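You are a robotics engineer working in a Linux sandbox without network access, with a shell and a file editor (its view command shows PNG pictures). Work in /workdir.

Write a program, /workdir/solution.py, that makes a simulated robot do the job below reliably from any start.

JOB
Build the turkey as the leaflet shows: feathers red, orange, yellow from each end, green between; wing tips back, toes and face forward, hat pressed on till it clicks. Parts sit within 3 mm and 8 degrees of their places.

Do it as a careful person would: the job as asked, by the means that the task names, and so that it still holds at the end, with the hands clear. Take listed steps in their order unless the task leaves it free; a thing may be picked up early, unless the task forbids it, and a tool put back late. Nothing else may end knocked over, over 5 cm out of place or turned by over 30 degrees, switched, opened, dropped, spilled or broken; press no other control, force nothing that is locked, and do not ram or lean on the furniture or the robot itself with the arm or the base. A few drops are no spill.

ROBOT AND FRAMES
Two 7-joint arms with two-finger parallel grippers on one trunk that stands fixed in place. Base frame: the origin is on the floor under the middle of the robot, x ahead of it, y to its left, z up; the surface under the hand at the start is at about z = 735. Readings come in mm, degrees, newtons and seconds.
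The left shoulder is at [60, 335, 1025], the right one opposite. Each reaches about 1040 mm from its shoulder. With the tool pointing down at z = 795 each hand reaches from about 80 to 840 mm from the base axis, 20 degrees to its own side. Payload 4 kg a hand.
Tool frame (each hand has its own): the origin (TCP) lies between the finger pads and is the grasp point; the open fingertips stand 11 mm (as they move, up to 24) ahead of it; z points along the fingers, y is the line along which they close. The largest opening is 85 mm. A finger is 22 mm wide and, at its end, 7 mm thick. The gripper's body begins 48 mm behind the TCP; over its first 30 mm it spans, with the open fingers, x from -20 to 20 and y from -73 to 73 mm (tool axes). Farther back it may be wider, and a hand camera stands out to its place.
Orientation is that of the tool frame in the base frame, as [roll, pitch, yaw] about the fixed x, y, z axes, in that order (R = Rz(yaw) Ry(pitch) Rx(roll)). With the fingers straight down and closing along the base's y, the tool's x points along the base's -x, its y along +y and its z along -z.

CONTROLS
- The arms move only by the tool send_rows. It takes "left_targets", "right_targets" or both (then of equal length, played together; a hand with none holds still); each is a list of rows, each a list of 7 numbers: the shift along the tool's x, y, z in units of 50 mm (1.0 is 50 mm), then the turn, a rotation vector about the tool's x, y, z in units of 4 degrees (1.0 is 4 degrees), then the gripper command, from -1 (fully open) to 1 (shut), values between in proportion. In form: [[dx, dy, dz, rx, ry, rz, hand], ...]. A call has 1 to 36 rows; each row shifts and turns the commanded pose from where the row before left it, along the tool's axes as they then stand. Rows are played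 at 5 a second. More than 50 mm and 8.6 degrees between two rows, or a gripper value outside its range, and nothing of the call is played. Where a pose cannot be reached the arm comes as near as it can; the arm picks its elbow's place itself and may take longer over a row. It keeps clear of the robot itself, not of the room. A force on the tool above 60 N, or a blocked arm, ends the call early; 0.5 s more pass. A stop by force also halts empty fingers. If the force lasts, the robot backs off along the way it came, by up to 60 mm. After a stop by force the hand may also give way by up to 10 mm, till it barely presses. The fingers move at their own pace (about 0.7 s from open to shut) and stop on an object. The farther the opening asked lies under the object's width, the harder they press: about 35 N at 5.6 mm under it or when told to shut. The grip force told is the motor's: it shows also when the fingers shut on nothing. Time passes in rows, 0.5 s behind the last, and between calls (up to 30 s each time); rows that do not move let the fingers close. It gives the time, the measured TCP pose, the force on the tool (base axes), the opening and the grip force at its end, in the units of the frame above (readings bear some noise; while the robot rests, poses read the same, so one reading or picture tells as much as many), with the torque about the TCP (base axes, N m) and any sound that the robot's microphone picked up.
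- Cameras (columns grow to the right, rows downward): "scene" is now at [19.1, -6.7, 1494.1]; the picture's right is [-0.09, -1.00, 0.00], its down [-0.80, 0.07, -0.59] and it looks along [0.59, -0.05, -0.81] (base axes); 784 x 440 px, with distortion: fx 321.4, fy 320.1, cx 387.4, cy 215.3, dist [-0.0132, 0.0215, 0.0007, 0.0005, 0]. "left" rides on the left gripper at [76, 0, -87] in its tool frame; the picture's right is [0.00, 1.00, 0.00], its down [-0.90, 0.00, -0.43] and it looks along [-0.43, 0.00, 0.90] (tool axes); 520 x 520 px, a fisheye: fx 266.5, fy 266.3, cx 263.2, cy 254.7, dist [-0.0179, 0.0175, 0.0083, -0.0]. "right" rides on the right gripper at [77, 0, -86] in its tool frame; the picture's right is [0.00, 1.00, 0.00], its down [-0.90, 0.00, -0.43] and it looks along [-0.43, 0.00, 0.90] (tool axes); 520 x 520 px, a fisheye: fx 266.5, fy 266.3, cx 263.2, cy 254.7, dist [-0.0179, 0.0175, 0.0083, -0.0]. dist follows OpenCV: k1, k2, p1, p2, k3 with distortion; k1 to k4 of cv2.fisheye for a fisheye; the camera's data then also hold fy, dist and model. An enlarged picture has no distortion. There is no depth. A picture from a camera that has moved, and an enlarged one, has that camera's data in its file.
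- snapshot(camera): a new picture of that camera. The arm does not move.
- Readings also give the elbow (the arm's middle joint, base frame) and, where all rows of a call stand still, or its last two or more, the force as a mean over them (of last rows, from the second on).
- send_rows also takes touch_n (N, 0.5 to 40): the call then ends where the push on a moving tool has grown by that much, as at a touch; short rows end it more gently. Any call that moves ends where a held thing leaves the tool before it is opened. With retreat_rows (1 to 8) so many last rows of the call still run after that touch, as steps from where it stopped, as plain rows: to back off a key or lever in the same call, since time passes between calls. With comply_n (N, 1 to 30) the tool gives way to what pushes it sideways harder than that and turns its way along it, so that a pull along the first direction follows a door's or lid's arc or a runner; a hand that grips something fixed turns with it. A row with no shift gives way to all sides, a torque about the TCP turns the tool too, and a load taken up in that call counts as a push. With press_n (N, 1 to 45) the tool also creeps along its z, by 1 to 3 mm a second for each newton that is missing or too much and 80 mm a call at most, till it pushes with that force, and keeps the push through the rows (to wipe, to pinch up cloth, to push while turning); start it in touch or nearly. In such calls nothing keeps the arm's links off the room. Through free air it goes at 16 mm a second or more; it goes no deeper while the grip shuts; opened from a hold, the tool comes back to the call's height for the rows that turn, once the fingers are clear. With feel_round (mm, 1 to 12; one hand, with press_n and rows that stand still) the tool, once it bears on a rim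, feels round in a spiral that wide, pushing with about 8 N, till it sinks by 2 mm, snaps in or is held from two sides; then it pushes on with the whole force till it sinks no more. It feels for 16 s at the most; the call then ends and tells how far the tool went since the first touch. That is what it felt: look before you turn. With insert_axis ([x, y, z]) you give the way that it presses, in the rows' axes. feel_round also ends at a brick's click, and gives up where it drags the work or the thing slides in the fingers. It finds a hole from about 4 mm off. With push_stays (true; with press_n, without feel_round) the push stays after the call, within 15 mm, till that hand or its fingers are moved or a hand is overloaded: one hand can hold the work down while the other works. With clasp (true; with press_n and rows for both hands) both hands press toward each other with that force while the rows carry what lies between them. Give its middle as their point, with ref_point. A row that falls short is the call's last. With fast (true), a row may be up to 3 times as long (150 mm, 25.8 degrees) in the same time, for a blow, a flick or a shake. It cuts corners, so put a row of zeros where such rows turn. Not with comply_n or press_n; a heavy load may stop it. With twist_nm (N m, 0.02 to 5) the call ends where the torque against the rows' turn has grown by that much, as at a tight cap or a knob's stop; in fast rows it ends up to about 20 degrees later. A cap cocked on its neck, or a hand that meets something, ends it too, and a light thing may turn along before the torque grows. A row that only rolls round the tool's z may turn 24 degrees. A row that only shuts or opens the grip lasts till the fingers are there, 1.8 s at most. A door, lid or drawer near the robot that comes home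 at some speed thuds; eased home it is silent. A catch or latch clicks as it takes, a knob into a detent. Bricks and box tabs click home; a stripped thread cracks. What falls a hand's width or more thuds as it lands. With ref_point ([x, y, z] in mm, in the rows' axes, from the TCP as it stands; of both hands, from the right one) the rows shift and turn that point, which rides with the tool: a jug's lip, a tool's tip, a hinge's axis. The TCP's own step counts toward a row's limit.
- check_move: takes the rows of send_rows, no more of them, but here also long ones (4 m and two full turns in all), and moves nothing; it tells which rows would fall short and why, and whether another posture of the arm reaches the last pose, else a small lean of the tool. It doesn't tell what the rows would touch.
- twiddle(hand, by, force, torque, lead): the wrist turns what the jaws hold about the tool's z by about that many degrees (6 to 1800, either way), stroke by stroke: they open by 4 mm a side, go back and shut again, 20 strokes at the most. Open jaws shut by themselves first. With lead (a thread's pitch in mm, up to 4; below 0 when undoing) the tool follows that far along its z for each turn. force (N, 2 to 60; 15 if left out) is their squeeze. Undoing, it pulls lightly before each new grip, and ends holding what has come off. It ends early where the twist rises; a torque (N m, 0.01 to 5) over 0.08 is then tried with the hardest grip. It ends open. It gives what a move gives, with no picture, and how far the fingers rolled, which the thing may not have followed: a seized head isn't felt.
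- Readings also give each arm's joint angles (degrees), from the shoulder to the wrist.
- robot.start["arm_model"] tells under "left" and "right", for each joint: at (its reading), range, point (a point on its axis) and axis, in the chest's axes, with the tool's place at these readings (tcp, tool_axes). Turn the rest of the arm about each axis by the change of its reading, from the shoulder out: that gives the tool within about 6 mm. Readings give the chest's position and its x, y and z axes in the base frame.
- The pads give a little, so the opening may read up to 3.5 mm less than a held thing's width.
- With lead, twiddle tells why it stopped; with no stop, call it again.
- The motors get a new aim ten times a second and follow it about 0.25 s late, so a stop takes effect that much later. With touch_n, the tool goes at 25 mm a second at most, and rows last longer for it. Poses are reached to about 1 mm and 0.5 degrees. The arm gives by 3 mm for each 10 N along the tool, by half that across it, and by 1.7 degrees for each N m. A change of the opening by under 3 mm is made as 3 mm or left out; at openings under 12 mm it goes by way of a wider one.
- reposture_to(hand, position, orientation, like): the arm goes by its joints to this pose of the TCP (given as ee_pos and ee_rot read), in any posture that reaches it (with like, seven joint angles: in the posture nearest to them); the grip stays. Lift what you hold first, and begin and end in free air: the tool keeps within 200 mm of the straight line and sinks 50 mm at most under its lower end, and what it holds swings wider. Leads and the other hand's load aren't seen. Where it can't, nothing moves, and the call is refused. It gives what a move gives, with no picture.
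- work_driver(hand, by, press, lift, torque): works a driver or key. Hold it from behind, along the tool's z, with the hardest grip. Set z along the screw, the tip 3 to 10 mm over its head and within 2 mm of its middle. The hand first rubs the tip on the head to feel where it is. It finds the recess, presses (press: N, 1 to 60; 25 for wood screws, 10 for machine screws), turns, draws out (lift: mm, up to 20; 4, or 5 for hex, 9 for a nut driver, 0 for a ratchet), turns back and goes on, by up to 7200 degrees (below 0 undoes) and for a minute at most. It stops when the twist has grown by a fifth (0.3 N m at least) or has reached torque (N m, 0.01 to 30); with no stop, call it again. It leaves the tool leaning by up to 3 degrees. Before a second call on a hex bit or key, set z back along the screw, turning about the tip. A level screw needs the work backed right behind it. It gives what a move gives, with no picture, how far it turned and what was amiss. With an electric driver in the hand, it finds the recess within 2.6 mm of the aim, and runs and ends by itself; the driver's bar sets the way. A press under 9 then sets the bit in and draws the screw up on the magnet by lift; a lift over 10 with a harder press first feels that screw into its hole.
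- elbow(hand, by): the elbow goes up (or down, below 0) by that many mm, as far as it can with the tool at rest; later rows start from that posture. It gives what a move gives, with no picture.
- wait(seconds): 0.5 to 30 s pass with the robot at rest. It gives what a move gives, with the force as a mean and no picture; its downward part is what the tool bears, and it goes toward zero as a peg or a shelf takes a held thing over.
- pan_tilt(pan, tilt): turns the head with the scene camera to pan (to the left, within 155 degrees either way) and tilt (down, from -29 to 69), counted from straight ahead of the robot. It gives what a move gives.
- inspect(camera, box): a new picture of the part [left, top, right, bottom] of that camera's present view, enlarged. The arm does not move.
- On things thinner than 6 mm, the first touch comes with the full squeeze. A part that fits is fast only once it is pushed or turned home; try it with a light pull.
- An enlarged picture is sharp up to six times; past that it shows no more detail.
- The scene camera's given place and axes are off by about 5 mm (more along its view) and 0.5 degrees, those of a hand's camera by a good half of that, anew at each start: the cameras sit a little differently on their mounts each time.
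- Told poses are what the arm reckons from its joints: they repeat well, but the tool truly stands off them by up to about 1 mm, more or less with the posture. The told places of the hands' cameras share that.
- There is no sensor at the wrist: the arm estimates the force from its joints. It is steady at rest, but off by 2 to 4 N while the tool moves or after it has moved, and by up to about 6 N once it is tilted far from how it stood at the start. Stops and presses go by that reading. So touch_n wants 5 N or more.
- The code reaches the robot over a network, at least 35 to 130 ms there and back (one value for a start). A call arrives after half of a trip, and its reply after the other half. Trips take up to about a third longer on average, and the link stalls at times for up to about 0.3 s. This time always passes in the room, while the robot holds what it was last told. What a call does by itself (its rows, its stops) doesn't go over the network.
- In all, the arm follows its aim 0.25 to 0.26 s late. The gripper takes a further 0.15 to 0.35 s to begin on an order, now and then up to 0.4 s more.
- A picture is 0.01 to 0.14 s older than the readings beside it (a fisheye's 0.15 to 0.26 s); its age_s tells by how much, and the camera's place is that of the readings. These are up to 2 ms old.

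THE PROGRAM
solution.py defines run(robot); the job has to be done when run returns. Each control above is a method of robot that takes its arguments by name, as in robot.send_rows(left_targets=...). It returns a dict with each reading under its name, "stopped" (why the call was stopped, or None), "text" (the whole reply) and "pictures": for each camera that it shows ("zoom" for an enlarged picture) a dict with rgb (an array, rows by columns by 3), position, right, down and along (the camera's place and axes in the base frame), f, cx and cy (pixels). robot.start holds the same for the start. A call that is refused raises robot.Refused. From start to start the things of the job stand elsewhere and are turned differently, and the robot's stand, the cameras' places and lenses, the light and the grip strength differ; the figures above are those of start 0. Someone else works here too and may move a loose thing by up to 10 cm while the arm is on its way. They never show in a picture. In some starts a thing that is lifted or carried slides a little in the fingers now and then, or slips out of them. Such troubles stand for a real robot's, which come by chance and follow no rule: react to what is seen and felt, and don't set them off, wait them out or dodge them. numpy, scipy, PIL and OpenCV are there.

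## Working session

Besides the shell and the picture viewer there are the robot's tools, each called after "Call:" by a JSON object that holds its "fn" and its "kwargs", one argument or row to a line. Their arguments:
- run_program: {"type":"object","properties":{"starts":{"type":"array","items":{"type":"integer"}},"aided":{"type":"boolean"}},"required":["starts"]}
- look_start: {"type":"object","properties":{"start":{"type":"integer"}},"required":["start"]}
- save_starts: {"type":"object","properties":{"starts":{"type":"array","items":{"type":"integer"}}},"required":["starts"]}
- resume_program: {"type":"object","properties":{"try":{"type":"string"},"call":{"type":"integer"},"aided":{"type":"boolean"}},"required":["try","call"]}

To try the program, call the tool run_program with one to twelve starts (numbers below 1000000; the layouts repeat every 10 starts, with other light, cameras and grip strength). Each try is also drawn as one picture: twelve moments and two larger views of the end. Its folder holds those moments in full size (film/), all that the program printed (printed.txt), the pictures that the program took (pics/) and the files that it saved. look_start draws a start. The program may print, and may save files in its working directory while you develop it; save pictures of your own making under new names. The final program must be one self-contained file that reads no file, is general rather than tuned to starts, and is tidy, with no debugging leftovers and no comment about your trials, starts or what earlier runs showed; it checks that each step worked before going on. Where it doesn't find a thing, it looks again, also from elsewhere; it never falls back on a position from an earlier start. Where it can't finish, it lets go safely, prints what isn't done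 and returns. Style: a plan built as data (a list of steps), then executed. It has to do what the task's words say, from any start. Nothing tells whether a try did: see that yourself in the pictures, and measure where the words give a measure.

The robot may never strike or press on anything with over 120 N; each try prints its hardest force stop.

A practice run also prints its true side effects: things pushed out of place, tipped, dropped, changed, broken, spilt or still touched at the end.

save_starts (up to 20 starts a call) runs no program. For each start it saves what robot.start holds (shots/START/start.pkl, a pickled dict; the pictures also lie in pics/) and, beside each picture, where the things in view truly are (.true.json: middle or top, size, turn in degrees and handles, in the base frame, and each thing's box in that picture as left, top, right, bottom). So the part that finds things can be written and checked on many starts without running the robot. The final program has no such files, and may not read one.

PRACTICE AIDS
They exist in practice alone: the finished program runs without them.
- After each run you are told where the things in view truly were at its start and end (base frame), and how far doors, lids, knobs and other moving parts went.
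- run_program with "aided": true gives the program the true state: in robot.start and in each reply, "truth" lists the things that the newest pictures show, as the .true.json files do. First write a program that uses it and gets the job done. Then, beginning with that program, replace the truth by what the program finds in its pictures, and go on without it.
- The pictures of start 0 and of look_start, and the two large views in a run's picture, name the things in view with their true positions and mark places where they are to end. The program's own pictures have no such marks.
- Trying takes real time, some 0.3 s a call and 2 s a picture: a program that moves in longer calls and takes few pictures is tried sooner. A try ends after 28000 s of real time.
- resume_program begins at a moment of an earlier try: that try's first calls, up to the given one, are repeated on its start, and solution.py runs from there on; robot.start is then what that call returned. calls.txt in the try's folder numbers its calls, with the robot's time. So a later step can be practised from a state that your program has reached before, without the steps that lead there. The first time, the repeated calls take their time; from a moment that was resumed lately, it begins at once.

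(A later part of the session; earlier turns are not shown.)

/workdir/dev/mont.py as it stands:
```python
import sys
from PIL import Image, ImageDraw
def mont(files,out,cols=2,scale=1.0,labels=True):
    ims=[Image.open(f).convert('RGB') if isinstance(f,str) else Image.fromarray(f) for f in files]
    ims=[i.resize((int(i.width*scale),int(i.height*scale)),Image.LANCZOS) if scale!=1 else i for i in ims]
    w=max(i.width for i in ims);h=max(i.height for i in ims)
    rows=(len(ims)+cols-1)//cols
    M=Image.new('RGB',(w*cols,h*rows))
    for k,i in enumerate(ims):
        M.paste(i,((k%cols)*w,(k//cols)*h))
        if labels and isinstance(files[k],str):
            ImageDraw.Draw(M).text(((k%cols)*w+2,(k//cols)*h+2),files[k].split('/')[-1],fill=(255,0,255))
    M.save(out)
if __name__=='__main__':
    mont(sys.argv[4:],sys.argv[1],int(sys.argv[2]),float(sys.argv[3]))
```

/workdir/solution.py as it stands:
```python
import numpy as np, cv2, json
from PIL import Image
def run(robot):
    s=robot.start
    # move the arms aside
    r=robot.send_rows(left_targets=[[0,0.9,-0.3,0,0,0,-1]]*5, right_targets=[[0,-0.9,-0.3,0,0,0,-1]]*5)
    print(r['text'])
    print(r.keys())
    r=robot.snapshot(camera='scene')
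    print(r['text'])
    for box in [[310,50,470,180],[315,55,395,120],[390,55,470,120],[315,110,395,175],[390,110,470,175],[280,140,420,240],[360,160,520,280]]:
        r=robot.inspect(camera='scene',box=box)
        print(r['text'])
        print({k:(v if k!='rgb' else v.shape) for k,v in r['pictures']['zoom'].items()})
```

View /workdir/dev/m.png

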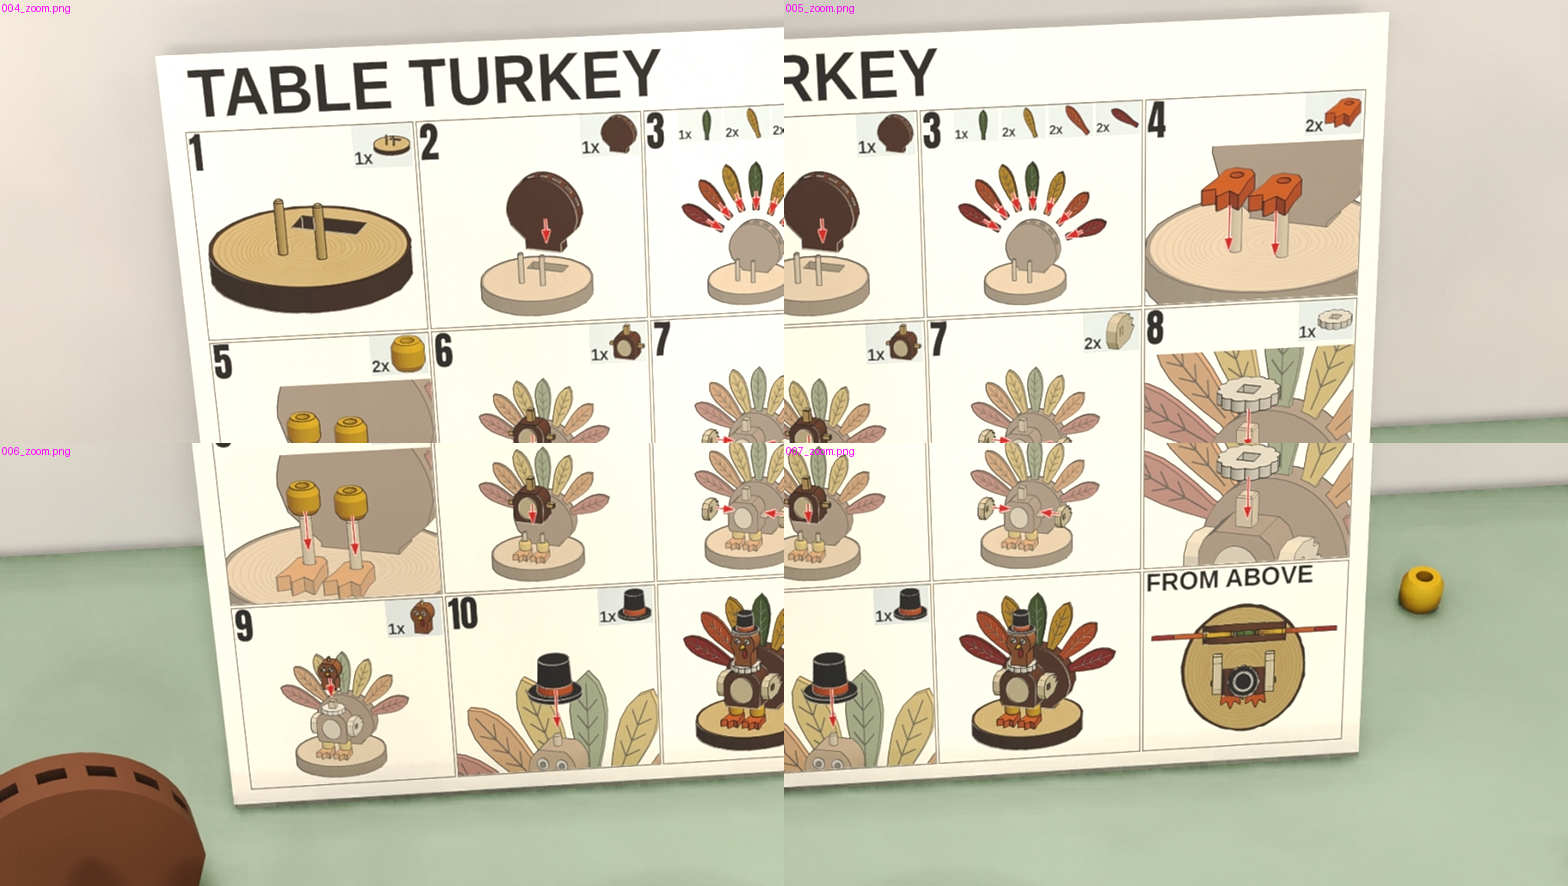

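View /workdir/dev/m2.png

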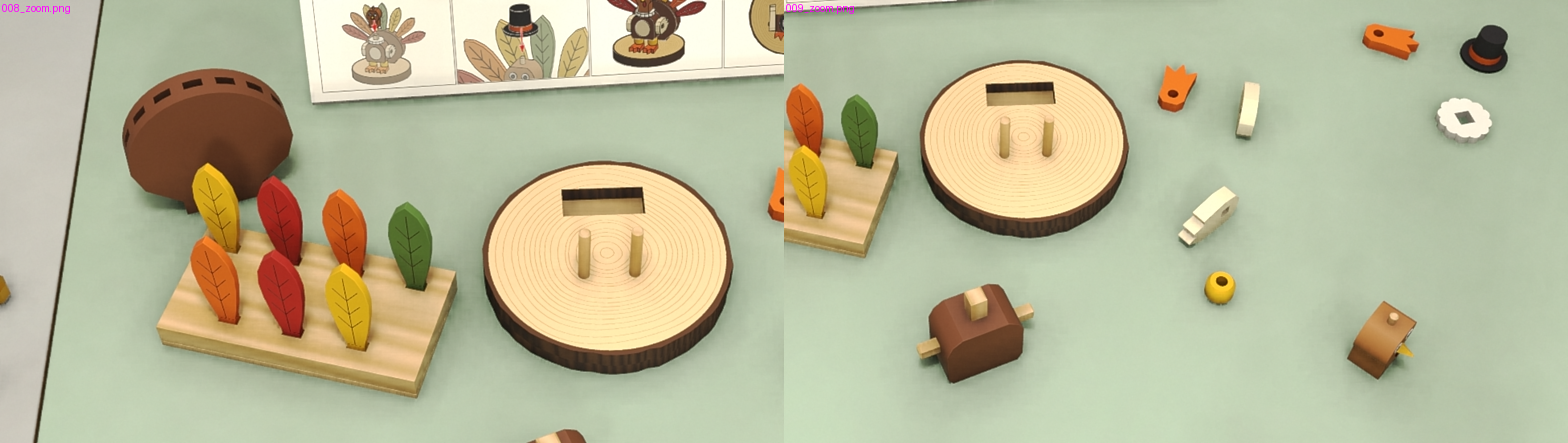

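```bash
cd /workdir; python3 - <<'EOF'
import json,pickle
import numpy as np
from PIL import Image
import sys; sys.path.insert(0,'dev')
from mont import mont
for s in range(10):
    th={}
    for c in ['scene','left','right']:
        for t in json.load(open(f'shots/{s}/pics/000_{c}.true.json'))['things']:
            th[(t['name'],tuple(t['centre']))]=t
    st=pickle.load(open(f'shots/{s}/start.pkl','rb'))
    print('start',s,st['left_ee_pos'],st['right_ee_pos'],st['head pan, tilt'], st['chest position'])
    print('   ','; '.join(f"{t['name'].split()[-1]} {[int(x) for x in t['centre']]} {int(t['yaw'])}" for t in th.values()))
    if s<3: print({t['name']:t['size'] for t in th.values()})
mont([f'shots/{s}/pics/000_scene.png' for s in range(10)],'dev/m.png',2,1)
EOF
```

```text
start 0 [528.9, 125.5, 977.7] [455.9, -295.4, 1052.6] [-5.1, 53.8] [0.0, 0.2, 1024.7]
    slice [613, -93, 768] -92; block [709, 172, 789] -75; feather [567, 117, 788] -109; feather [613, 77, 788] -109; feather [552, 75, 788] -109; feather [598, 36, 788] -109; feather [641, 161, 788] -109; feather [581, 158, 788] -109; feather [627, 119, 788] -109; foot [670, -230, 740] 65; bead [904, -368, 744] 94; wing [526, -227, 751] 126; foot [707, -429, 740] -26; bead [466, -225, 744] -2; wing [635, -283, 751] -18; body [433, -39, 774] 108
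{'log slice': [168.0, 168.0, 66.0], 'tail block': [112.0, 24.0, 108.0], 'tail feather': [28.0, 6.0, 96.0], 'turkey foot': [28.0, 48.0, 10.0], 'leg bead': [22.0, 21.0, 18.0], 'turkey wing': [55.0, 12.0, 33.0], 'turkey body': [88.0, 36.0, 78.0]}
start 1 [464.7, 281.4, 1084.2] [449.9, -94.4, 1044.9] [-2.2, 50.9] [-0.1, -0.1, 1024.7]
    slice [632, 39, 768] -80; block [796, 352, 789] -90; feather [479, 272, 788] -119; feather [517, 226, 788] -119; feather [457, 233, 788] -119; feather [496, 187, 788] -119; feather [559, 303, 788] -119; feather [500, 310, 788] -119; feather [538, 264, 788] -119; foot [574, -118, 740] -126; bead [501, -34, 744] -157; wing [721, -129, 751] 151; foot [584, -236, 740] -150; bead [608, -351, 744] -167; wing [502, -182, 751] 126; body [470, 85, 774] 22
{'log slice': [168.0, 168.0, 66.0], 'tail block': [112.0, 24.0, 108.0], 'tail feather': [28.0, 6.0, 96.0], 'turkey foot': [28.0, 48.0, 10.0], 'leg bead': [22.0, 21.0, 18.0], 'turkey wing': [55.0, 12.0, 33.0], 'turkey body': [88.0, 36.0, 78.0]}
start 2 [472.7, 267.9, 1062.3] [502.2, -206.6, 1034.1] [-7.1, 44.4] [-0.1, -0.1, 1024.8]
    slice [668, 42, 768] 82; block [745, 223, 789] -74; feather [573, 281, 788] -97; feather [626, 253, 788] -97; feather [568, 237, 788] -97; feather [621, 209, 788] -97; feather [637, 340, 788] -97; feather [578, 325, 788] -97; feather [631, 296, 788] -97; foot [471, -155, 740] -178; bead [536, -147, 744] 1; wing [794, -288, 751] -21; foot [679, -256, 740] 62; bead [917, -130, 744] 69; wing [692, -339, 751] 44; body [613, -146, 774] -110
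{'log slice': [168.0, 168.0, 66.0], 'tail block': [112.0, 24.0, 108.0], 'tail feather': [28.0, 6.0, 96.0], 'turkey foot': [28.0, 48.0, 10.0], 'leg bead': [22.0, 21.0, 18.0], 'turkey wing': [55.0, 12.0, 33.0], 'turkey body': [88.0, 36.0, 78.0]}
start 3 [460.9, 288.1, 1054.3] [430.8, -160.7, 1073.8] [1.9, 51.7] [-0.1, -0.1, 1024.8]
    slice [630, 51, 768] -85; block [717, 340, 789] -83; feather [586, 250, 788] -74; feather [646, 244, 788] -74; feather [598, 208, 788] -74; feather [658, 202, 788] -74; feather [622, 329, 788] -74; feather [574, 293, 788] -74; feather [634, 287, 788] -74; foot [707, -242, 740] 76; bead [858, -145, 744] 132; wing [466, 19, 751] -153; foot [803, -237, 740] 166; bead [607, -257, 744] -143; wing [550, -274, 751] 118; body [737, -367, 774] -148
start 4 [414.9, 197.9, 1080.0] [477.3, -260.7, 1078.9] [-4.5, 51.5] [-0.1, 0.1, 1025.0]
    slice [623, -74, 768] -109; block [732, 288, 789] -93; feather [450, 184, 788] -56; feather [509, 197, 788] -56; feather [475, 147, 788] -56; feather [534, 160, 788] -56; feather [461, 270, 788] -56; feather [426, 221, 788] -56; feather [485, 233, 788] -56; foot [545, -226, 740] 101; bead [637, -419, 744] 132; wing [444, -55, 751] 97; foot [699, -357, 740] 163; bead [551, -352, 744] 153; wing [632, -260, 751] -161; body [467, -394, 774] 90
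start 5 [539.1, 69.3, 1086.9] [508.7, -364.3, 989.7] [-11.1, 49.1] [-0.1, -0.0, 1024.9]
    slice [718, -160, 768] -176; block [800, 181, 789] -80; feather [669, 150, 788] -102; feather [719, 117, 788] -102; feather [660, 107, 788] -102; feather [710, 74, 788] -102; feather [737, 203, 788] -102; feather [678, 193, 788] -102; feather [728, 160, 788] -102; foot [754, -422, 740] 59; bead [689, -576, 744] 149; wing [946, -366, 751] -154; foot [753, -354, 740] 150; bead [826, -376, 744] 143; wing [662, -397, 751] 90; body [564, 67, 774] 63
start 6 [422.3, 182.7, 1067.9] [496.0, -222.2, 1054.9] [-8.1, 53.7] [-0.0, -0.0, 1024.8]
    slice [605, -3, 768] -89; block [710, 287, 789] -72; feather [525, 206, 788] -108; feather [571, 168, 788] -108; feather [511, 164, 788] -108; feather [557, 126, 788] -108; feather [598, 251, 788] -108; feather [538, 248, 788] -108; feather [585, 209, 788] -108; foot [593, -143, 740] -25; bead [364, -98, 744] -54; wing [508, -134, 751] 155; foot [471, -462, 740] -169; bead [650, -159, 744] 167; wing [577, -348, 751] -112; body [343, -206, 774] -44
start 7 [442.9, 123.7, 1054.1] [478.4, -258.7, 1043.7] [-3.5, 51.1] [0.0, -0.1, 1024.8]
    slice [674, -44, 768] -116; block [816, 284, 789] -96; feather [582, 208, 788] -107; feather [629, 171, 788] -107; feather [569, 166, 788] -107; feather [617, 129, 788] -107; feather [654, 256, 788] -107; feather [594, 250, 788] -107; feather [642, 213, 788] -107; foot [736, -291, 740] -61; bead [758, -224, 744] -167; wing [888, -271, 751] 53; foot [678, -215, 740] -139; bead [424, -143, 744] -169; wing [603, -378, 751] -94; body [589, -233, 774] 37
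start 8 [505.3, 199.9, 1049.0] [474.7, -264.7, 1013.4] [-3.3, 50.4] [0.1, -0.1, 1024.8]
    slice [715, -49, 768] 83; block [790, 184, 789] -101; feather [602, 164, 788] -84; feather [660, 148, 788] -84; feather [607, 120, 788] -84; feather [665, 105, 788] -84; feather [650, 236, 788] -84; feather [597, 208, 788] -84; feather [655, 192, 788] -84; foot [903, -475, 740] 166; bead [925, -390, 744] -139; wing [837, -110, 751] -75; foot [607, -272, 740] 107; bead [493, -124, 744] 166; wing [723, -323, 751] -25; body [498, -283, 774] 4
start 9 [515.5, 350.7, 990.7] [519.6, -158.6, 985.4] [4.0, 51.7] [0.2, 0.0, 1024.9]
    slice [582, 61, 768] -87; block [727, 314, 789] -45; feather [536, 297, 788] -73; feather [596, 293, 788] -73; feather [549, 255, 788] -73; feather [609, 251, 788] -73; feather [569, 376, 788] -73; feather [522, 339, 788] -73; feather [582, 334, 788] -73; foot [750, 60, 740] -151; bead [584, -233, 744] -170; wing [637, -193, 751] -86; foot [730, -198, 740] 141; bead [776, -275, 744] 112; wing [601, -307, 751] -148; body [521, -104, 774] 8
```

View /workdir/dev/m.png

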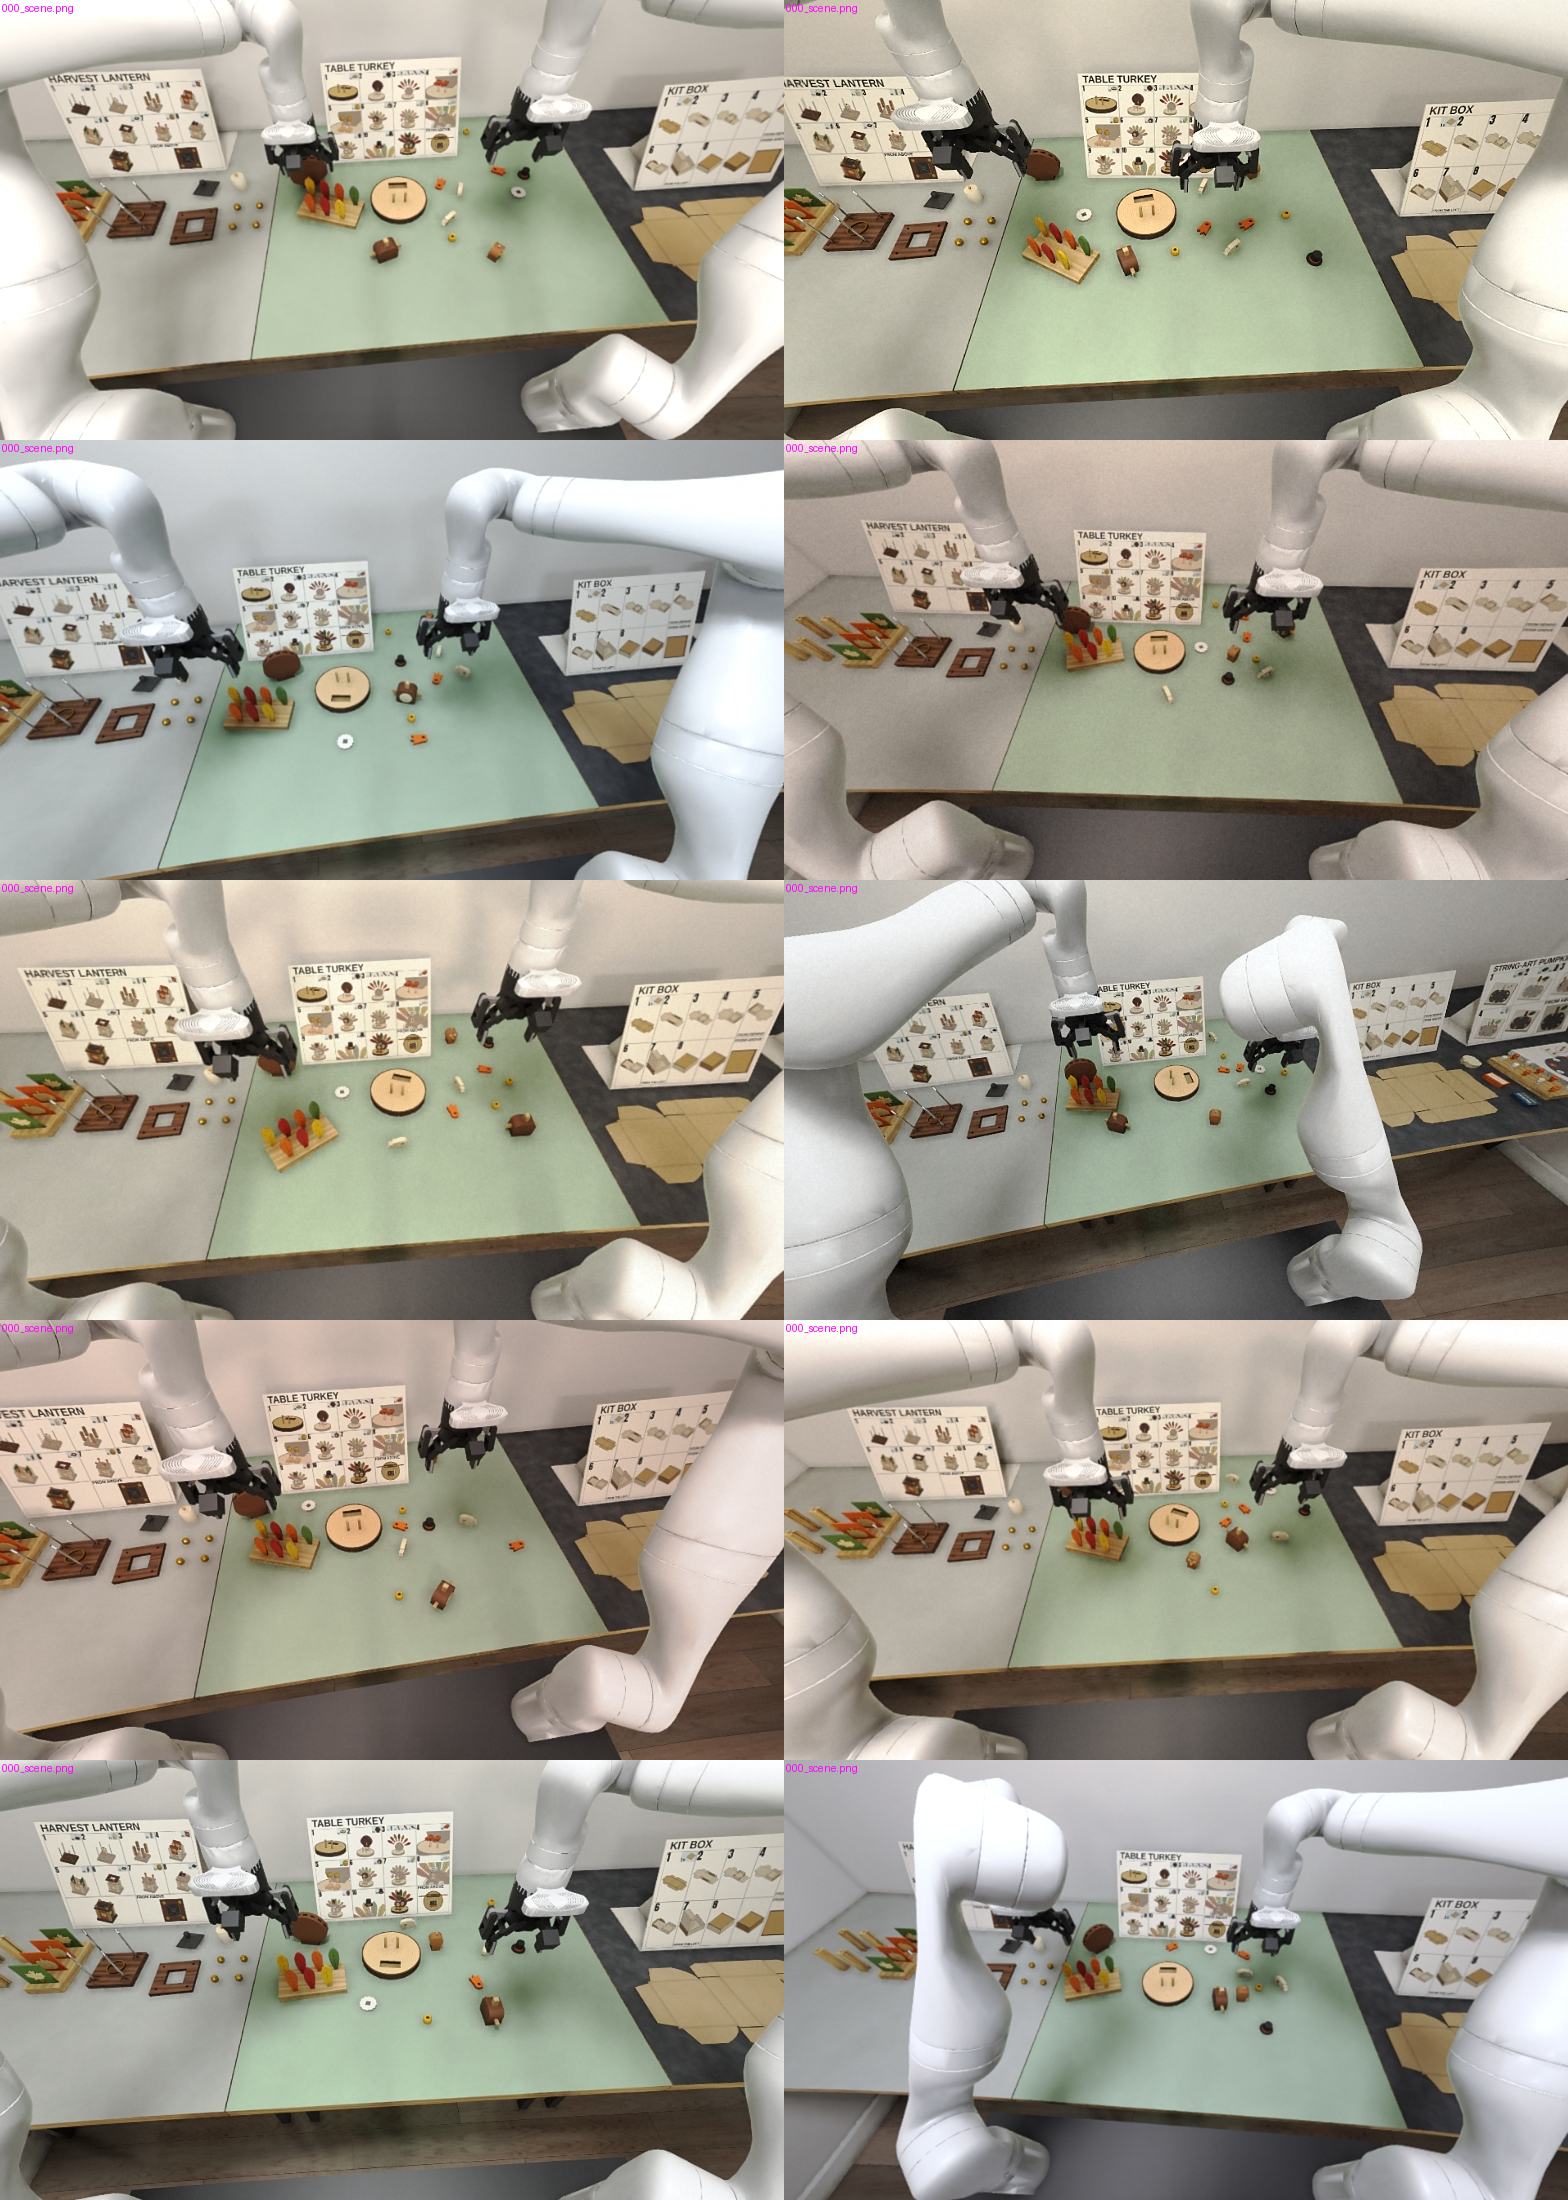

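```bash
cd /workdir; mkdir -p src; cat > dev/base.py <<'EOF'
import numpy as np, cv2, json, math, pickle
from scipy.spatial.transform import Rotation as Rot
def pose(p,R):
    T=np.eye(4);T[:3,:3]=R;T[:3,3]=p;return T
def rz(a): return Rot.from_euler('z',a,degrees=True).as_matrix()
def ry(a): return Rot.from_euler('y',a,degrees=True).as_matrix()
def rx(a): return Rot.from_euler('x',a,degrees=True).as_matrix()
DOWN=np.diag([-1.,1,-1])
def cam_T(p):
    R=np.stack([p['right'],p['down'],p['along']],1)
    U,_,V=np.linalg.svd(R);return pose(p['position'],U@V)
def project(p,P,T=None):
    T=cam_T(p) if T is None else T
    Q=(np.atleast_2d(P)-T[:3,3])@T[:3,:3]
    fx=p['f'];fy=p.get('fy',fx);m=p.get('model')
    if m=='fisheye':
        r=np.hypot(Q[:,0],Q[:,1]);th=np.arctan2(r,Q[:,2]);k=p['dist']
        d=th*(1+k[0]*th**2+k[1]*th**4+k[2]*th**6+k[3]*th**8)/np.maximum(r,1e-9)
        x,y=Q[:,0]*d,Q[:,1]*d
    else:
        x,y=Q[:,0]/Q[:,2],Q[:,1]/Q[:,2]
        if m=='radial':
            k1,k2,p1,p2,k3=p['dist'];r2=x*x+y*y;g=1+k1*r2+k2*r2**2+k3*r2**3
            x,y=x*g+2*p1*x*y+p2*(r2+2*x*x),y*g+p1*(r2+2*y*y)+2*p2*x*y
    return np.stack([fx*x+p['cx'],fy*y+p['cy']],1)
class Bot:
    def __init__(s,robot):
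        s.r=robot;s.last=robot.start;s.grip={'left':-1,'right':-1};s.lens=dict(robot.start['pictures']);s.log=[]
    def T(s,h):
        return pose(s.last[h+'_ee_pos'],Rot.from_euler('xyz',s.last[h+'_ee_rot'],degrees=True).as_matrix())
    def rows(s,h,goals,mm=48,deg=8.3):
        A=s.T(h);out=[]
        for B in goals:
            d=B[:3,3]-A[:3,3];w=Rot.from_matrix(A[:3,:3].T@B[:3,:3]).as_rotvec()
            n=max(1,math.ceil(np.linalg.norm(d)/mm),math.ceil(np.degrees(np.linalg.norm(w))/deg))
            R=A[:3,:3]
            for i in range(n):
                out.append([*(R.T@d/n/50),*(np.degrees(w)/n/4),s.grip[h]]);R=R@Rot.from_rotvec(w/n).as_matrix()
            A=B
        return [[float(x) for x in r] for r in out]
    def send(s,h,rows,**k):
        for i in range(0,len(rows),36):
            s.last=s.r.send_rows(**{h+'_targets':rows[i:i+36]},**k)
            if s.last['stopped']: print('STOP',s.last['stopped']);break
        return s.last
    def go(s,h,*goals,mm=48,deg=8.3,**k):
        s.send(h,s.rows(h,goals,mm,deg),**k)
        E=np.linalg.inv(goals[-1])@s.T(h)
        print('go',h,np.round(goals[-1][:3,3],1),'err',np.round(E[:3,3],1),np.round(np.degrees(Rot.from_matrix(E[:3,:3]).as_rotvec()),2),s.last[h+'_joint angles'],s.last[h+'_contact_force'],s.last[h+'_width'])
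        return np.linalg.norm(E[:3,3])
    def jaw(s,h,w):
        s.grip[h]=float(np.clip(1-2*w/85,-1,1));s.send(h,[[0,0,0,0,0,0,s.grip[h]]]*2)
        print('jaw',h,w,s.last[h+'_width'],s.last[h+'_finger_force'],s.last[h+'_contact_force'])
    def camT(s,h):
        if h=='scene': return cam_T(s.lens[h])
        T0=pose(s.r.start[h+'_ee_pos'],Rot.from_euler('xyz',s.r.start[h+'_ee_rot'],degrees=True).as_matrix())
        if not hasattr(s,'mount'): s.mount={}
        if h not in s.mount: s.mount[h]=np.linalg.inv(T0)@cam_T(s.lens[h])
        return s.T(h)@s.mount[h]
    def zoom(s,h,P,rad,tag=''):
        T=s.camT(h);uv=project(s.lens[h],P,T)[0];r=max(s.lens[h]['f']*rad/np.linalg.norm(np.array(P)-T[:3,3]),20)
        H,W=s.lens[h]['rgb'].shape[:2]
        box=[int(max(0,uv[0]-r)),int(max(0,uv[1]-r)),int(min(W,uv[0]+r)),int(min(H,uv[1]+r))]
        z=s.r.inspect(camera=h,box=box);p=z['pictures']['zoom']
        s.log.append(dict(tag=tag,cam=h,pic=p,T={k:s.T(k) for k in ('left','right')},w={k:s.last[k+'_width'] for k in ('left','right')},q={k:s.last[k+'_joint angles'] for k in ('left','right')},box=box))
        print('zoom',len(s.log)-1,tag,box,p['f'],p['cx'],p['cy'],p['along'],p['rgb'].shape)
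        return p
    def snap(s,h,tag=''):
        p=s.r.snapshot(camera=h)['pictures'][h]
        s.log.append(dict(tag=tag,cam=h,pic=p,T={k:s.T(k) for k in ('left','right')},w={k:s.last[k+'_width'] for k in ('left','right')},q={k:s.last[k+'_joint angles'] for k in ('left','right')}))
        if h=='scene': s.lens[h]=p
        return p
    def save(s,name='log.pkl'):
        pickle.dump(s.log,open(name,'wb'))
def viewpose(P,az,lean,ahead=75):
    """tool pose whose camera looks at P; az: yaw of the tool, lean>0 leans the hand back toward the camera side"""
    R=rz(az)@DOWN@ry(-lean)
    return pose(np.array(P,float)-R[:,2]*ahead,R)
EOF
python3 - <<'EOF'
import sys; sys.path.insert(0,'dev')
from base import *
p=json.load(open('runs/004_start0/pics/009_zoom.json'))
T=cam_T(p)
for n,uv,z in [('hat',(1484-784,52),745),('collar',(1464-784,118),743),('head',(1383-784,340),757),('bead',(1220-784,288),744)]:
    d=T[:3,:3]@[(uv[0]-p['cx'])/p['f'],(uv[1]-p['cy'])/p['f'],1]
    print(n,T[:3,3]+d*(z-T[2,3])/d[2])
print(viewpose([600,0,750],0,30))
EOF
cat dev/base.py > solution.py; cat >> solution.py <<'EOF'
def run(robot):
    b=Bot(robot)
    try: work(b)
    finally: b.save()
def work(b):
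    b.go('left',pose([450,400,1050],DOWN))
    for name,P,rad,views in [
        ('log',[613,-93,765],90,[(0,0,110),(0,-25,110),(60,0,110),(60,30,130),(90,20,110)]),
        ('body',[433,-39,775],55,[(0,0,90),(18,35,100),(108,30,100),(108,-25,90)]),
        ('wing',[526,-227,751],36,[(0,0,75),(36,30,80),(126,-25,75)]),
        ('bead',[466,-225,744],22,[(0,0,70),(0,-25,70)]),
        ('foot',[670,-230,740],32,[(0,0,70),(0,-25,70),(65,10,70)]),
        ('head',[410,-320,757],36,[(0,0,80),(45,30,80),(135,30,80),(135,-25,80)]),
        ('collar',[625,-458,740],30,[(0,0,75),(0,-25,75)]),
        ('hat',[695,-500,748],30,[(0,0,75),(0,30,85)]),
        ]:
        for az,lean,ahead in views:
            G=viewpose(P,az,lean,ahead)
            A=b.T('right').copy();A[2,3]=max(A[2,3],900);B=G.copy();B[2,3]=max(B[2,3],900)
            b.go('right',A,B,G)
            b.zoom('right',P,rad,name)
        if name=='log': b.snap('right','full')
EOF
```

```text
hat [ 689.00476043 -502.97350464  745.        ]
collar [ 619.12294753 -462.34217106  743.        ]
head [ 411.11362502 -328.37017537  757.        ]
bead [ 472.26943986 -225.4068373   744.        ]
[[-8.66025404e-01  0.00000000e+00  5.00000000e-01  5.62500000e+02]
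 [ 0.00000000e+00  1.00000000e+00  0.00000000e+00  0.00000000e+00]
 [-5.00000000e-01  0.00000000e+00 -8.66025404e-01  8.14951905e+02]
 [ 0.00000000e+00  0.00000000e+00  0.00000000e+00  1.00000000e+00]]
```

Call:
{"fn": "run_program", "kwargs": {
  "starts": [0],
  "aided": true
}}

```text
start 0: the program ran to its end; ended at 78 s after 52 calls; force stops 0; side effects: none; picture: runs/005_start0/film.png
truly, at the start (base frame, mm): log slice middle [613.0, -93.0, 768.0], turned -92.0 degrees; tail block middle [709.0, 172.0, 789.0], turned -75.0 degrees; tail feather middle [567.0, 117.0, 788.0], turned -109.0 degrees; tail feather middle [613.0, 77.0, 788.0], turned -109.0 degrees; tail feather middle [552.0, 75.0, 788.0], turned -109.0 degrees; tail feather middle [598.0, 36.0, 788.0], turned -109.0 degrees; tail feather middle [641.0, 161.0, 788.0], turned -109.0 degrees; tail feather middle [581.0, 158.0, 788.0], turned -109.0 degrees; tail feather middle [627.0, 119.0, 788.0], turned -109.0 degrees; turkey foot middle [670.0, -230.0, 740.0], turned 65.0 degrees; leg bead middle [904.0, -368.0, 744.0], turned 94.0 degrees; turkey wing middle [526.0, -227.0, 751.0], turned 126.0 degrees; turkey foot middle [707.0, -429.0, 740.0], turned -26.0 degrees; leg bead middle [466.0, -225.0, 744.0], turned -2.0 degrees; turkey wing middle [635.0, -283.0, 751.0], turned -18.0 degrees; turkey body middle [433.0, -39.0, 774.0], turned 108.0 degrees
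truly, at the end (base frame, mm): log slice middle [613.0, -93.0, 768.0], turned -92.0 degrees; tail block middle [709.0, 172.0, 789.0], turned -75.0 degrees; tail feather middle [567.0, 117.0, 788.0], turned -109.0 degrees; tail feather middle [613.0, 77.0, 788.0], turned -109.0 degrees; tail feather middle [552.0, 75.0, 788.0], turned -109.0 degrees; tail feather middle [598.0, 36.0, 788.0], turned -109.0 degrees; tail feather middle [641.0, 161.0, 788.0], turned -109.0 degrees; tail feather middle [581.0, 158.0, 788.0], turned -109.0 degrees; tail feather middle [627.0, 119.0, 788.0], turned -109.0 degrees; turkey foot middle [670.0, -230.0, 740.0], turned 65.0 degrees; leg bead middle [904.0, -368.0, 744.0], turned 94.0 degrees; turkey wing middle [526.0, -227.0, 751.0], turned 126.0 degrees; turkey foot middle [707.0, -429.0, 740.0], turned -26.0 degrees; leg bead middle [466.0, -225.0, 744.0], turned -2.0 degrees; turkey wing middle [635.0, -283.0, 751.0], turned -18.0 degrees; turkey body middle [433.0, -39.0, 774.0], turned 108.0 degrees
8.9, 69.9, 65.8, 117.8, -81.6, 24.0] [0.7, -0.3, 0.4] 85.2
zoom 15 foot [213, 207, 311, 305] 1378.5 266.5 252.8 [ 0.4332 -0.0014 -0.9013] (520, 520, 3)
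go right [ 699.6 -230.   803.4] err [ 51.7   0.1 -83.1] [-1.00e-01 -1.02e+01 -1.00e-02] [10.8, 74.2, 62.7, 5.9, 117.0, -117.8, -6.0] [-0.5, -0.7, 0.2] 85.2
zoom 16 foot [229, 206, 293, 271] 1939.8 276.2 380.2 [ 0.1879  0.003  -0.9821] (520, 520, 3)
go right [ 664.9 -241.   808.9] err [ 0.9 -0.6 -0.1] [ 0.24 -0.3   0.2 ] [27.0, 57.4, 47.8, 75.6, 125.4, -65.8, 94.6] [0.2, -0.3, 0.7] 85.2
zoom 17 foot [214, 209, 312, 306] 1378.5 260.8 244.5 [ 0.2524  0.5288 -0.8103] (520, 520, 3)
go right [ 410. -320.  837.] err [ 0.3 -0.3 -0.9] [ 0.3  0.2 -0.1] [49.9, 43.2, 73.5, 122.9, 128.0, -55.9, 53.9] [-0.3, -0.6, 2.2] 85.2
zoom 18 head [210, 198, 315, 303] 1281.7 263.5 281.2 [ 0.4295 -0.002  -0.903 ] (520, 520, 3)
go right [ 381.7 -348.3  826.3] err [ 0.3 -0.4  0. ] [-0.15 -0.1   0.09] [-7.7, 28.5, 31.5, 143.1, 96.3, -44.5, 159.2] [1.8, -1.0, 1.6] 85.2
zoom 19 head [209, 198, 314, 303] 1280.1 268.5 281.1 [ 0.5836  0.5848 -0.5633] (520, 520, 3)
go right [ 438.3 -348.3  826.3] err [-0.7 -0.4 -0.2] [-0.05 -0.3  -0.09] [-2.3, 45.2, 20.2, 93.9, 152.7, -74.3, 170.4] [0.1, 0.4, 1.2] 85.2
zoom 20 head [209, 196, 314, 301] 1278.6 268.5 291.3 [-0.585   0.5845 -0.5623] (520, 520, 3)
go right [ 386.1 -296.1  829.5] err [ 0.9 -0.1 -0.1] [ 0.04  0.8  -0.09] [70.4, 33.5, 57.3, 140.1, 153.4, -9.7, 140.2] [1.1, -1.7, 2.6] 85.2
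zoom 21 head [210, 201, 314, 305] 1294.0 265.7 268.5 [ 0.0061 -0.0017 -1.    ] (520, 520, 3)
go right [ 625. -458.  815.] err [-0.8  0.   1.8] [-0.4  0.1  0. ] [17.8, 66.6, 71.6, 75.9, 117.4, -79.8, 51.7] [-2.0, -0.1, -0.5] 85.2
zoom 22 collar [215, 209, 306, 299] 1491.1 275.7 263.8 [ 0.4303  0.0077 -0.9027] (520, 520, 3)
go right [ 656.7 -458.   808. ] err [ 44.8   0.9 -79.5] [ 0.04 -4.7  -0.09] [-3.3, 71.7, 56.4, 18.1, 134.1, -117.0, 20.7] [-1.9, 0.9, 0.5] 85.2
zoom 23 collar [231, 217, 291, 277] 1939.8 276.2 316.9 [ 0.0911  0.0018 -0.9959] (520, 520, 3)
go right [ 695. -500.  823.] err [ 0.2 -0.4 -0.2] [-0.2  0.1  0.1] [3.5, 66.7, 56.1, 51.7, 129.3, -81.2, 37.7] [-0.3, 0.0, -0.4] 85.2
zoom 24 hat [217, 209, 306, 299] 1507.9 270.0 264.2 [ 0.4303  0.0037 -0.9027] (520, 520, 3)
go right [ 652.5 -500.   821.6] err [ 0.3 -0.6 -0.4] [ 0.25 -0.1  -0.26] [2.1, 45.8, 36.6, 102.3, 97.3, -34.4, 89.9] [0.8, -0.7, 0.0] 85.2
zoom 25 hat [220, 205, 305, 290] 1595.0 264.0 304.5 [ 8.258e-01 -4.000e-04 -5.640e-01] (520, 520, 3)
```

```bash
cd /workdir; ls runs/005_start0 runs/005_start0/pics | head -30; grep ^go runs/005_start0/printed.txt | cut -c1-170; python3 dev/mont.py dev/m.png 3 1 $(ls runs/005_start0/pics/*zoom.png | head -9); python3 dev/mont.py dev/m2.png 4 0.9 $(ls runs/005_start0/pics/*zoom.png | tail -n +10 | head -16)
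```

```text
runs/005_start0:
calls.txt
film
film.png
log.pkl
pics
printed.txt
solution.py

runs/005_start0/pics:
000_left.json
000_left.png
000_right.json
000_right.png
000_scene.json
000_scene.png
003_zoom.json
003_zoom.png
006_zoom.json
006_zoom.png
008_zoom.json
008_zoom.png
010_zoom.json
010_zoom.png
013_zoom.json
013_zoom.png
014_right.json
014_right.png
016_zoom.json
016_zoom.png
go left [ 450.  400. 1050.] err [ 0.7  0.2 -0.7] [ 0.1 -0.1  0. ] [-47.5, 18.7, -50.3, 90.4, 14.5, 77.7, 175.6] [-0.2, -0.7, 0.0] 85.2
go right [613. -93. 875.] err [0.1 0.3 0. ] [-0. -0.  0.] [-0.6, 61.8, -62.2, 63.5, 52.1, 81.0, 127.2] [-0.8, 0.3, 2.1] 85.2
go right [659.5 -93.  864.7] err [ 28.    0.1 -25.7] [-0.24 -8.2   0.08] [18.3, 76.5, -57.4, 3.7, 49.7, 116.9, 156.1] [-1.4, 0.7, -0.1] 85.2
go right [613. -93. 875.] err [ -1.5  -2.6 -24.3] [-0.86  1.26  5.21] [-0.6, 78.6, -102.4, 58.1, 85.6, 107.7, 175.3] [-1.0, -1.0, 0.7] 85.2
go right [ 580.5 -149.3  877.6] err [ 0.8 -0.  -0.6] [-0. -0. -0.] [-31.6, 89.9, -110.7, 102.4, 91.1, 80.7, 169.0] [0.5, 1.2, 1.5] 85.2
go right [ 613.  -130.6  868.4] err [  4.3  27.7 -36.4] [10.6  -8.44 23.27] [-28.9, 89.2, -114.8, 97.1, 88.2, 86.0, 175.7] [0.2, -1.8, 0.3] 85.2
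go right [433. -39. 865.] err [0.4 0.4 2.4] [0.5 0.  0.1] [-1.2, 70.0, -90.1, 94.7, 70.0, 89.0, 86.6] [-0.7, -0.7, 2.7] 85.2
go right [378.4 -56.7 856.9] err [-0.  -0.  -0.3] [-0.21 -0.3   0.41] [5.7, 60.8, -84.4, 137.4, 103.2, 85.3, 51.9] [2.0, -1.4, 0.9] 85.2
go right [448.5 -86.6 861.6] err [ 0.1 -1.6  0.2] [-0.25  0.3  -0.26] [-0.4, 37.3, -19.3, 103.2, 154.4, -45.8, 111.7] [-1.4, 0.6, 1.5] 85.2
go right [421.2  -2.8 856.6] err [-0.3  0.9 -0.8] [-0.18 -0.1   0.18] [78.5, 51.5, 45.5, 81.6, 167.7, -69.3, 70.6] [-0.4, -1.3, 1.9] 85.2
go right [ 526. -227.  826.] err [-0.3 -0.4  0.1] [ 0.2 -0.  -0.2] [50.7, 54.8, 68.4, 99.2, 124.6, -67.1, 34.4] [-0.8, 0.5, 0.9] 85.2
go right [ 493.6 -250.5  820.3] err [-0.1 -0.6  0.5] [ 0.25 -0.4   0.09] [27.8, 35.6, 41.4, 133.2, 78.1, -41.8, 133.8] [2.3, -0.6, 2.1] 85.2
go right [ 507.4 -201.4  819. ] err [-0.5 -0.3 -1. ] [-0.32  0.   -0.18] [69.1, 51.3, 59.6, 108.2, 150.1, -37.7, 125.3] [-0.3, -1.5, 2.5] 85.2
go right [ 466. -225.  814.] err [ 0.2 -0.3  1.2] [-0.3 -0.2  0.2] [59.7, 60.5, 80.7, 111.9, 114.9, -71.8, 45.6] [-0.7, 0.0, 1.1] 85.2
go right [ 495.6 -225.   807.4] err [ 0.   0.5 -0.4] [ 0.23  0.4  -0.27] [40.9, 68.1, 67.8, 77.8, 129.2, -97.0, 28.3] [-1.7, 1.3, 0.7] 85.2
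go right [ 670. -230.  810.] err [-0.1 -0.6 -0.1] [ 0.1 -0.1  0. ] [36.0, 68.9, 69.9, 65.8, 117.8, -81.6, 24.0] [0.7, -0.3, 0.4] 85.2
go right [ 699.6 -230.   803.4] err [ 51.7   0.1 -83.1] [-1.00e-01 -1.02e+01 -1.00e-02] [10.8, 74.2, 62.7, 5.9, 117.0, -117.8, -6.0] [-0.5, -0.7, 0.2] 85.2
go right [ 664.9 -241.   808.9] err [ 0.9 -0.6 -0.1] [ 0.24 -0.3   0.2 ] [27.0, 57.4, 47.8, 75.6, 125.4, -65.8, 94.6] [0.2, -0.3, 0.7] 85.2
go right [ 410. -320.  837.] err [ 0.3 -0.3 -0.9] [ 0.3  0.2 -0.1] [49.9, 43.2, 73.5, 122.9, 128.0, -55.9, 53.9] [-0.3, -0.6, 2.2] 85.2
go right [ 381.7 -348.3  826.3] err [ 0.3 -0.4  0. ] [-0.15 -0.1   0.09] [-7.7, 28.5, 31.5, 143.1, 96.3, -44.5, 159.2] [1.8, -1.0, 1.6] 85.2
go right [ 438.3 -348.3  826.3] err [-0.7 -0.4 -0.2] [-0.05 -0.3  -0.09] [-2.3, 45.2, 20.2, 93.9, 152.7, -74.3, 170.4] [0.1, 0.4, 1.2] 85.2
go right [ 386.1 -296.1  829.5] err [ 0.9 -0.1 -0.1] [ 0.04  0.8  -0.09] [70.4, 33.5, 57.3, 140.1, 153.4, -9.7, 140.2] [1.1, -1.7, 2.6] 85.2
go right [ 625. -458.  815.] err [-0.8  0.   1.8] [-0.4  0.1  0. ] [17.8, 66.6, 71.6, 75.9, 117.4, -79.8, 51.7] [-2.0, -0.1, -0.5] 85.2
go right [ 656.7 -458.   808. ] err [ 44.8   0.9 -79.5] [ 0.04 -4.7  -0.09] [-3.3, 71.7, 56.4, 18.1, 134.1, -117.0, 20.7] [-1.9, 0.9, 0.5] 85.2
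go right [ 695. -500.  823.] err [ 0.2 -0.4 -0.2] [-0.2  0.1  0.1] [3.5, 66.7, 56.1, 51.7, 129.3, -81.2, 37.7] [-0.3, 0.0, -0.4] 85.2
go right [ 652.5 -500.   821.6] err [ 0.3 -0.6 -0.4] [ 0.25 -0.1  -0.26] [2.1, 45.8, 36.6, 102.3, 97.3, -34.4, 89.9] [0.8, -0.7, 0.0] 85.2
```

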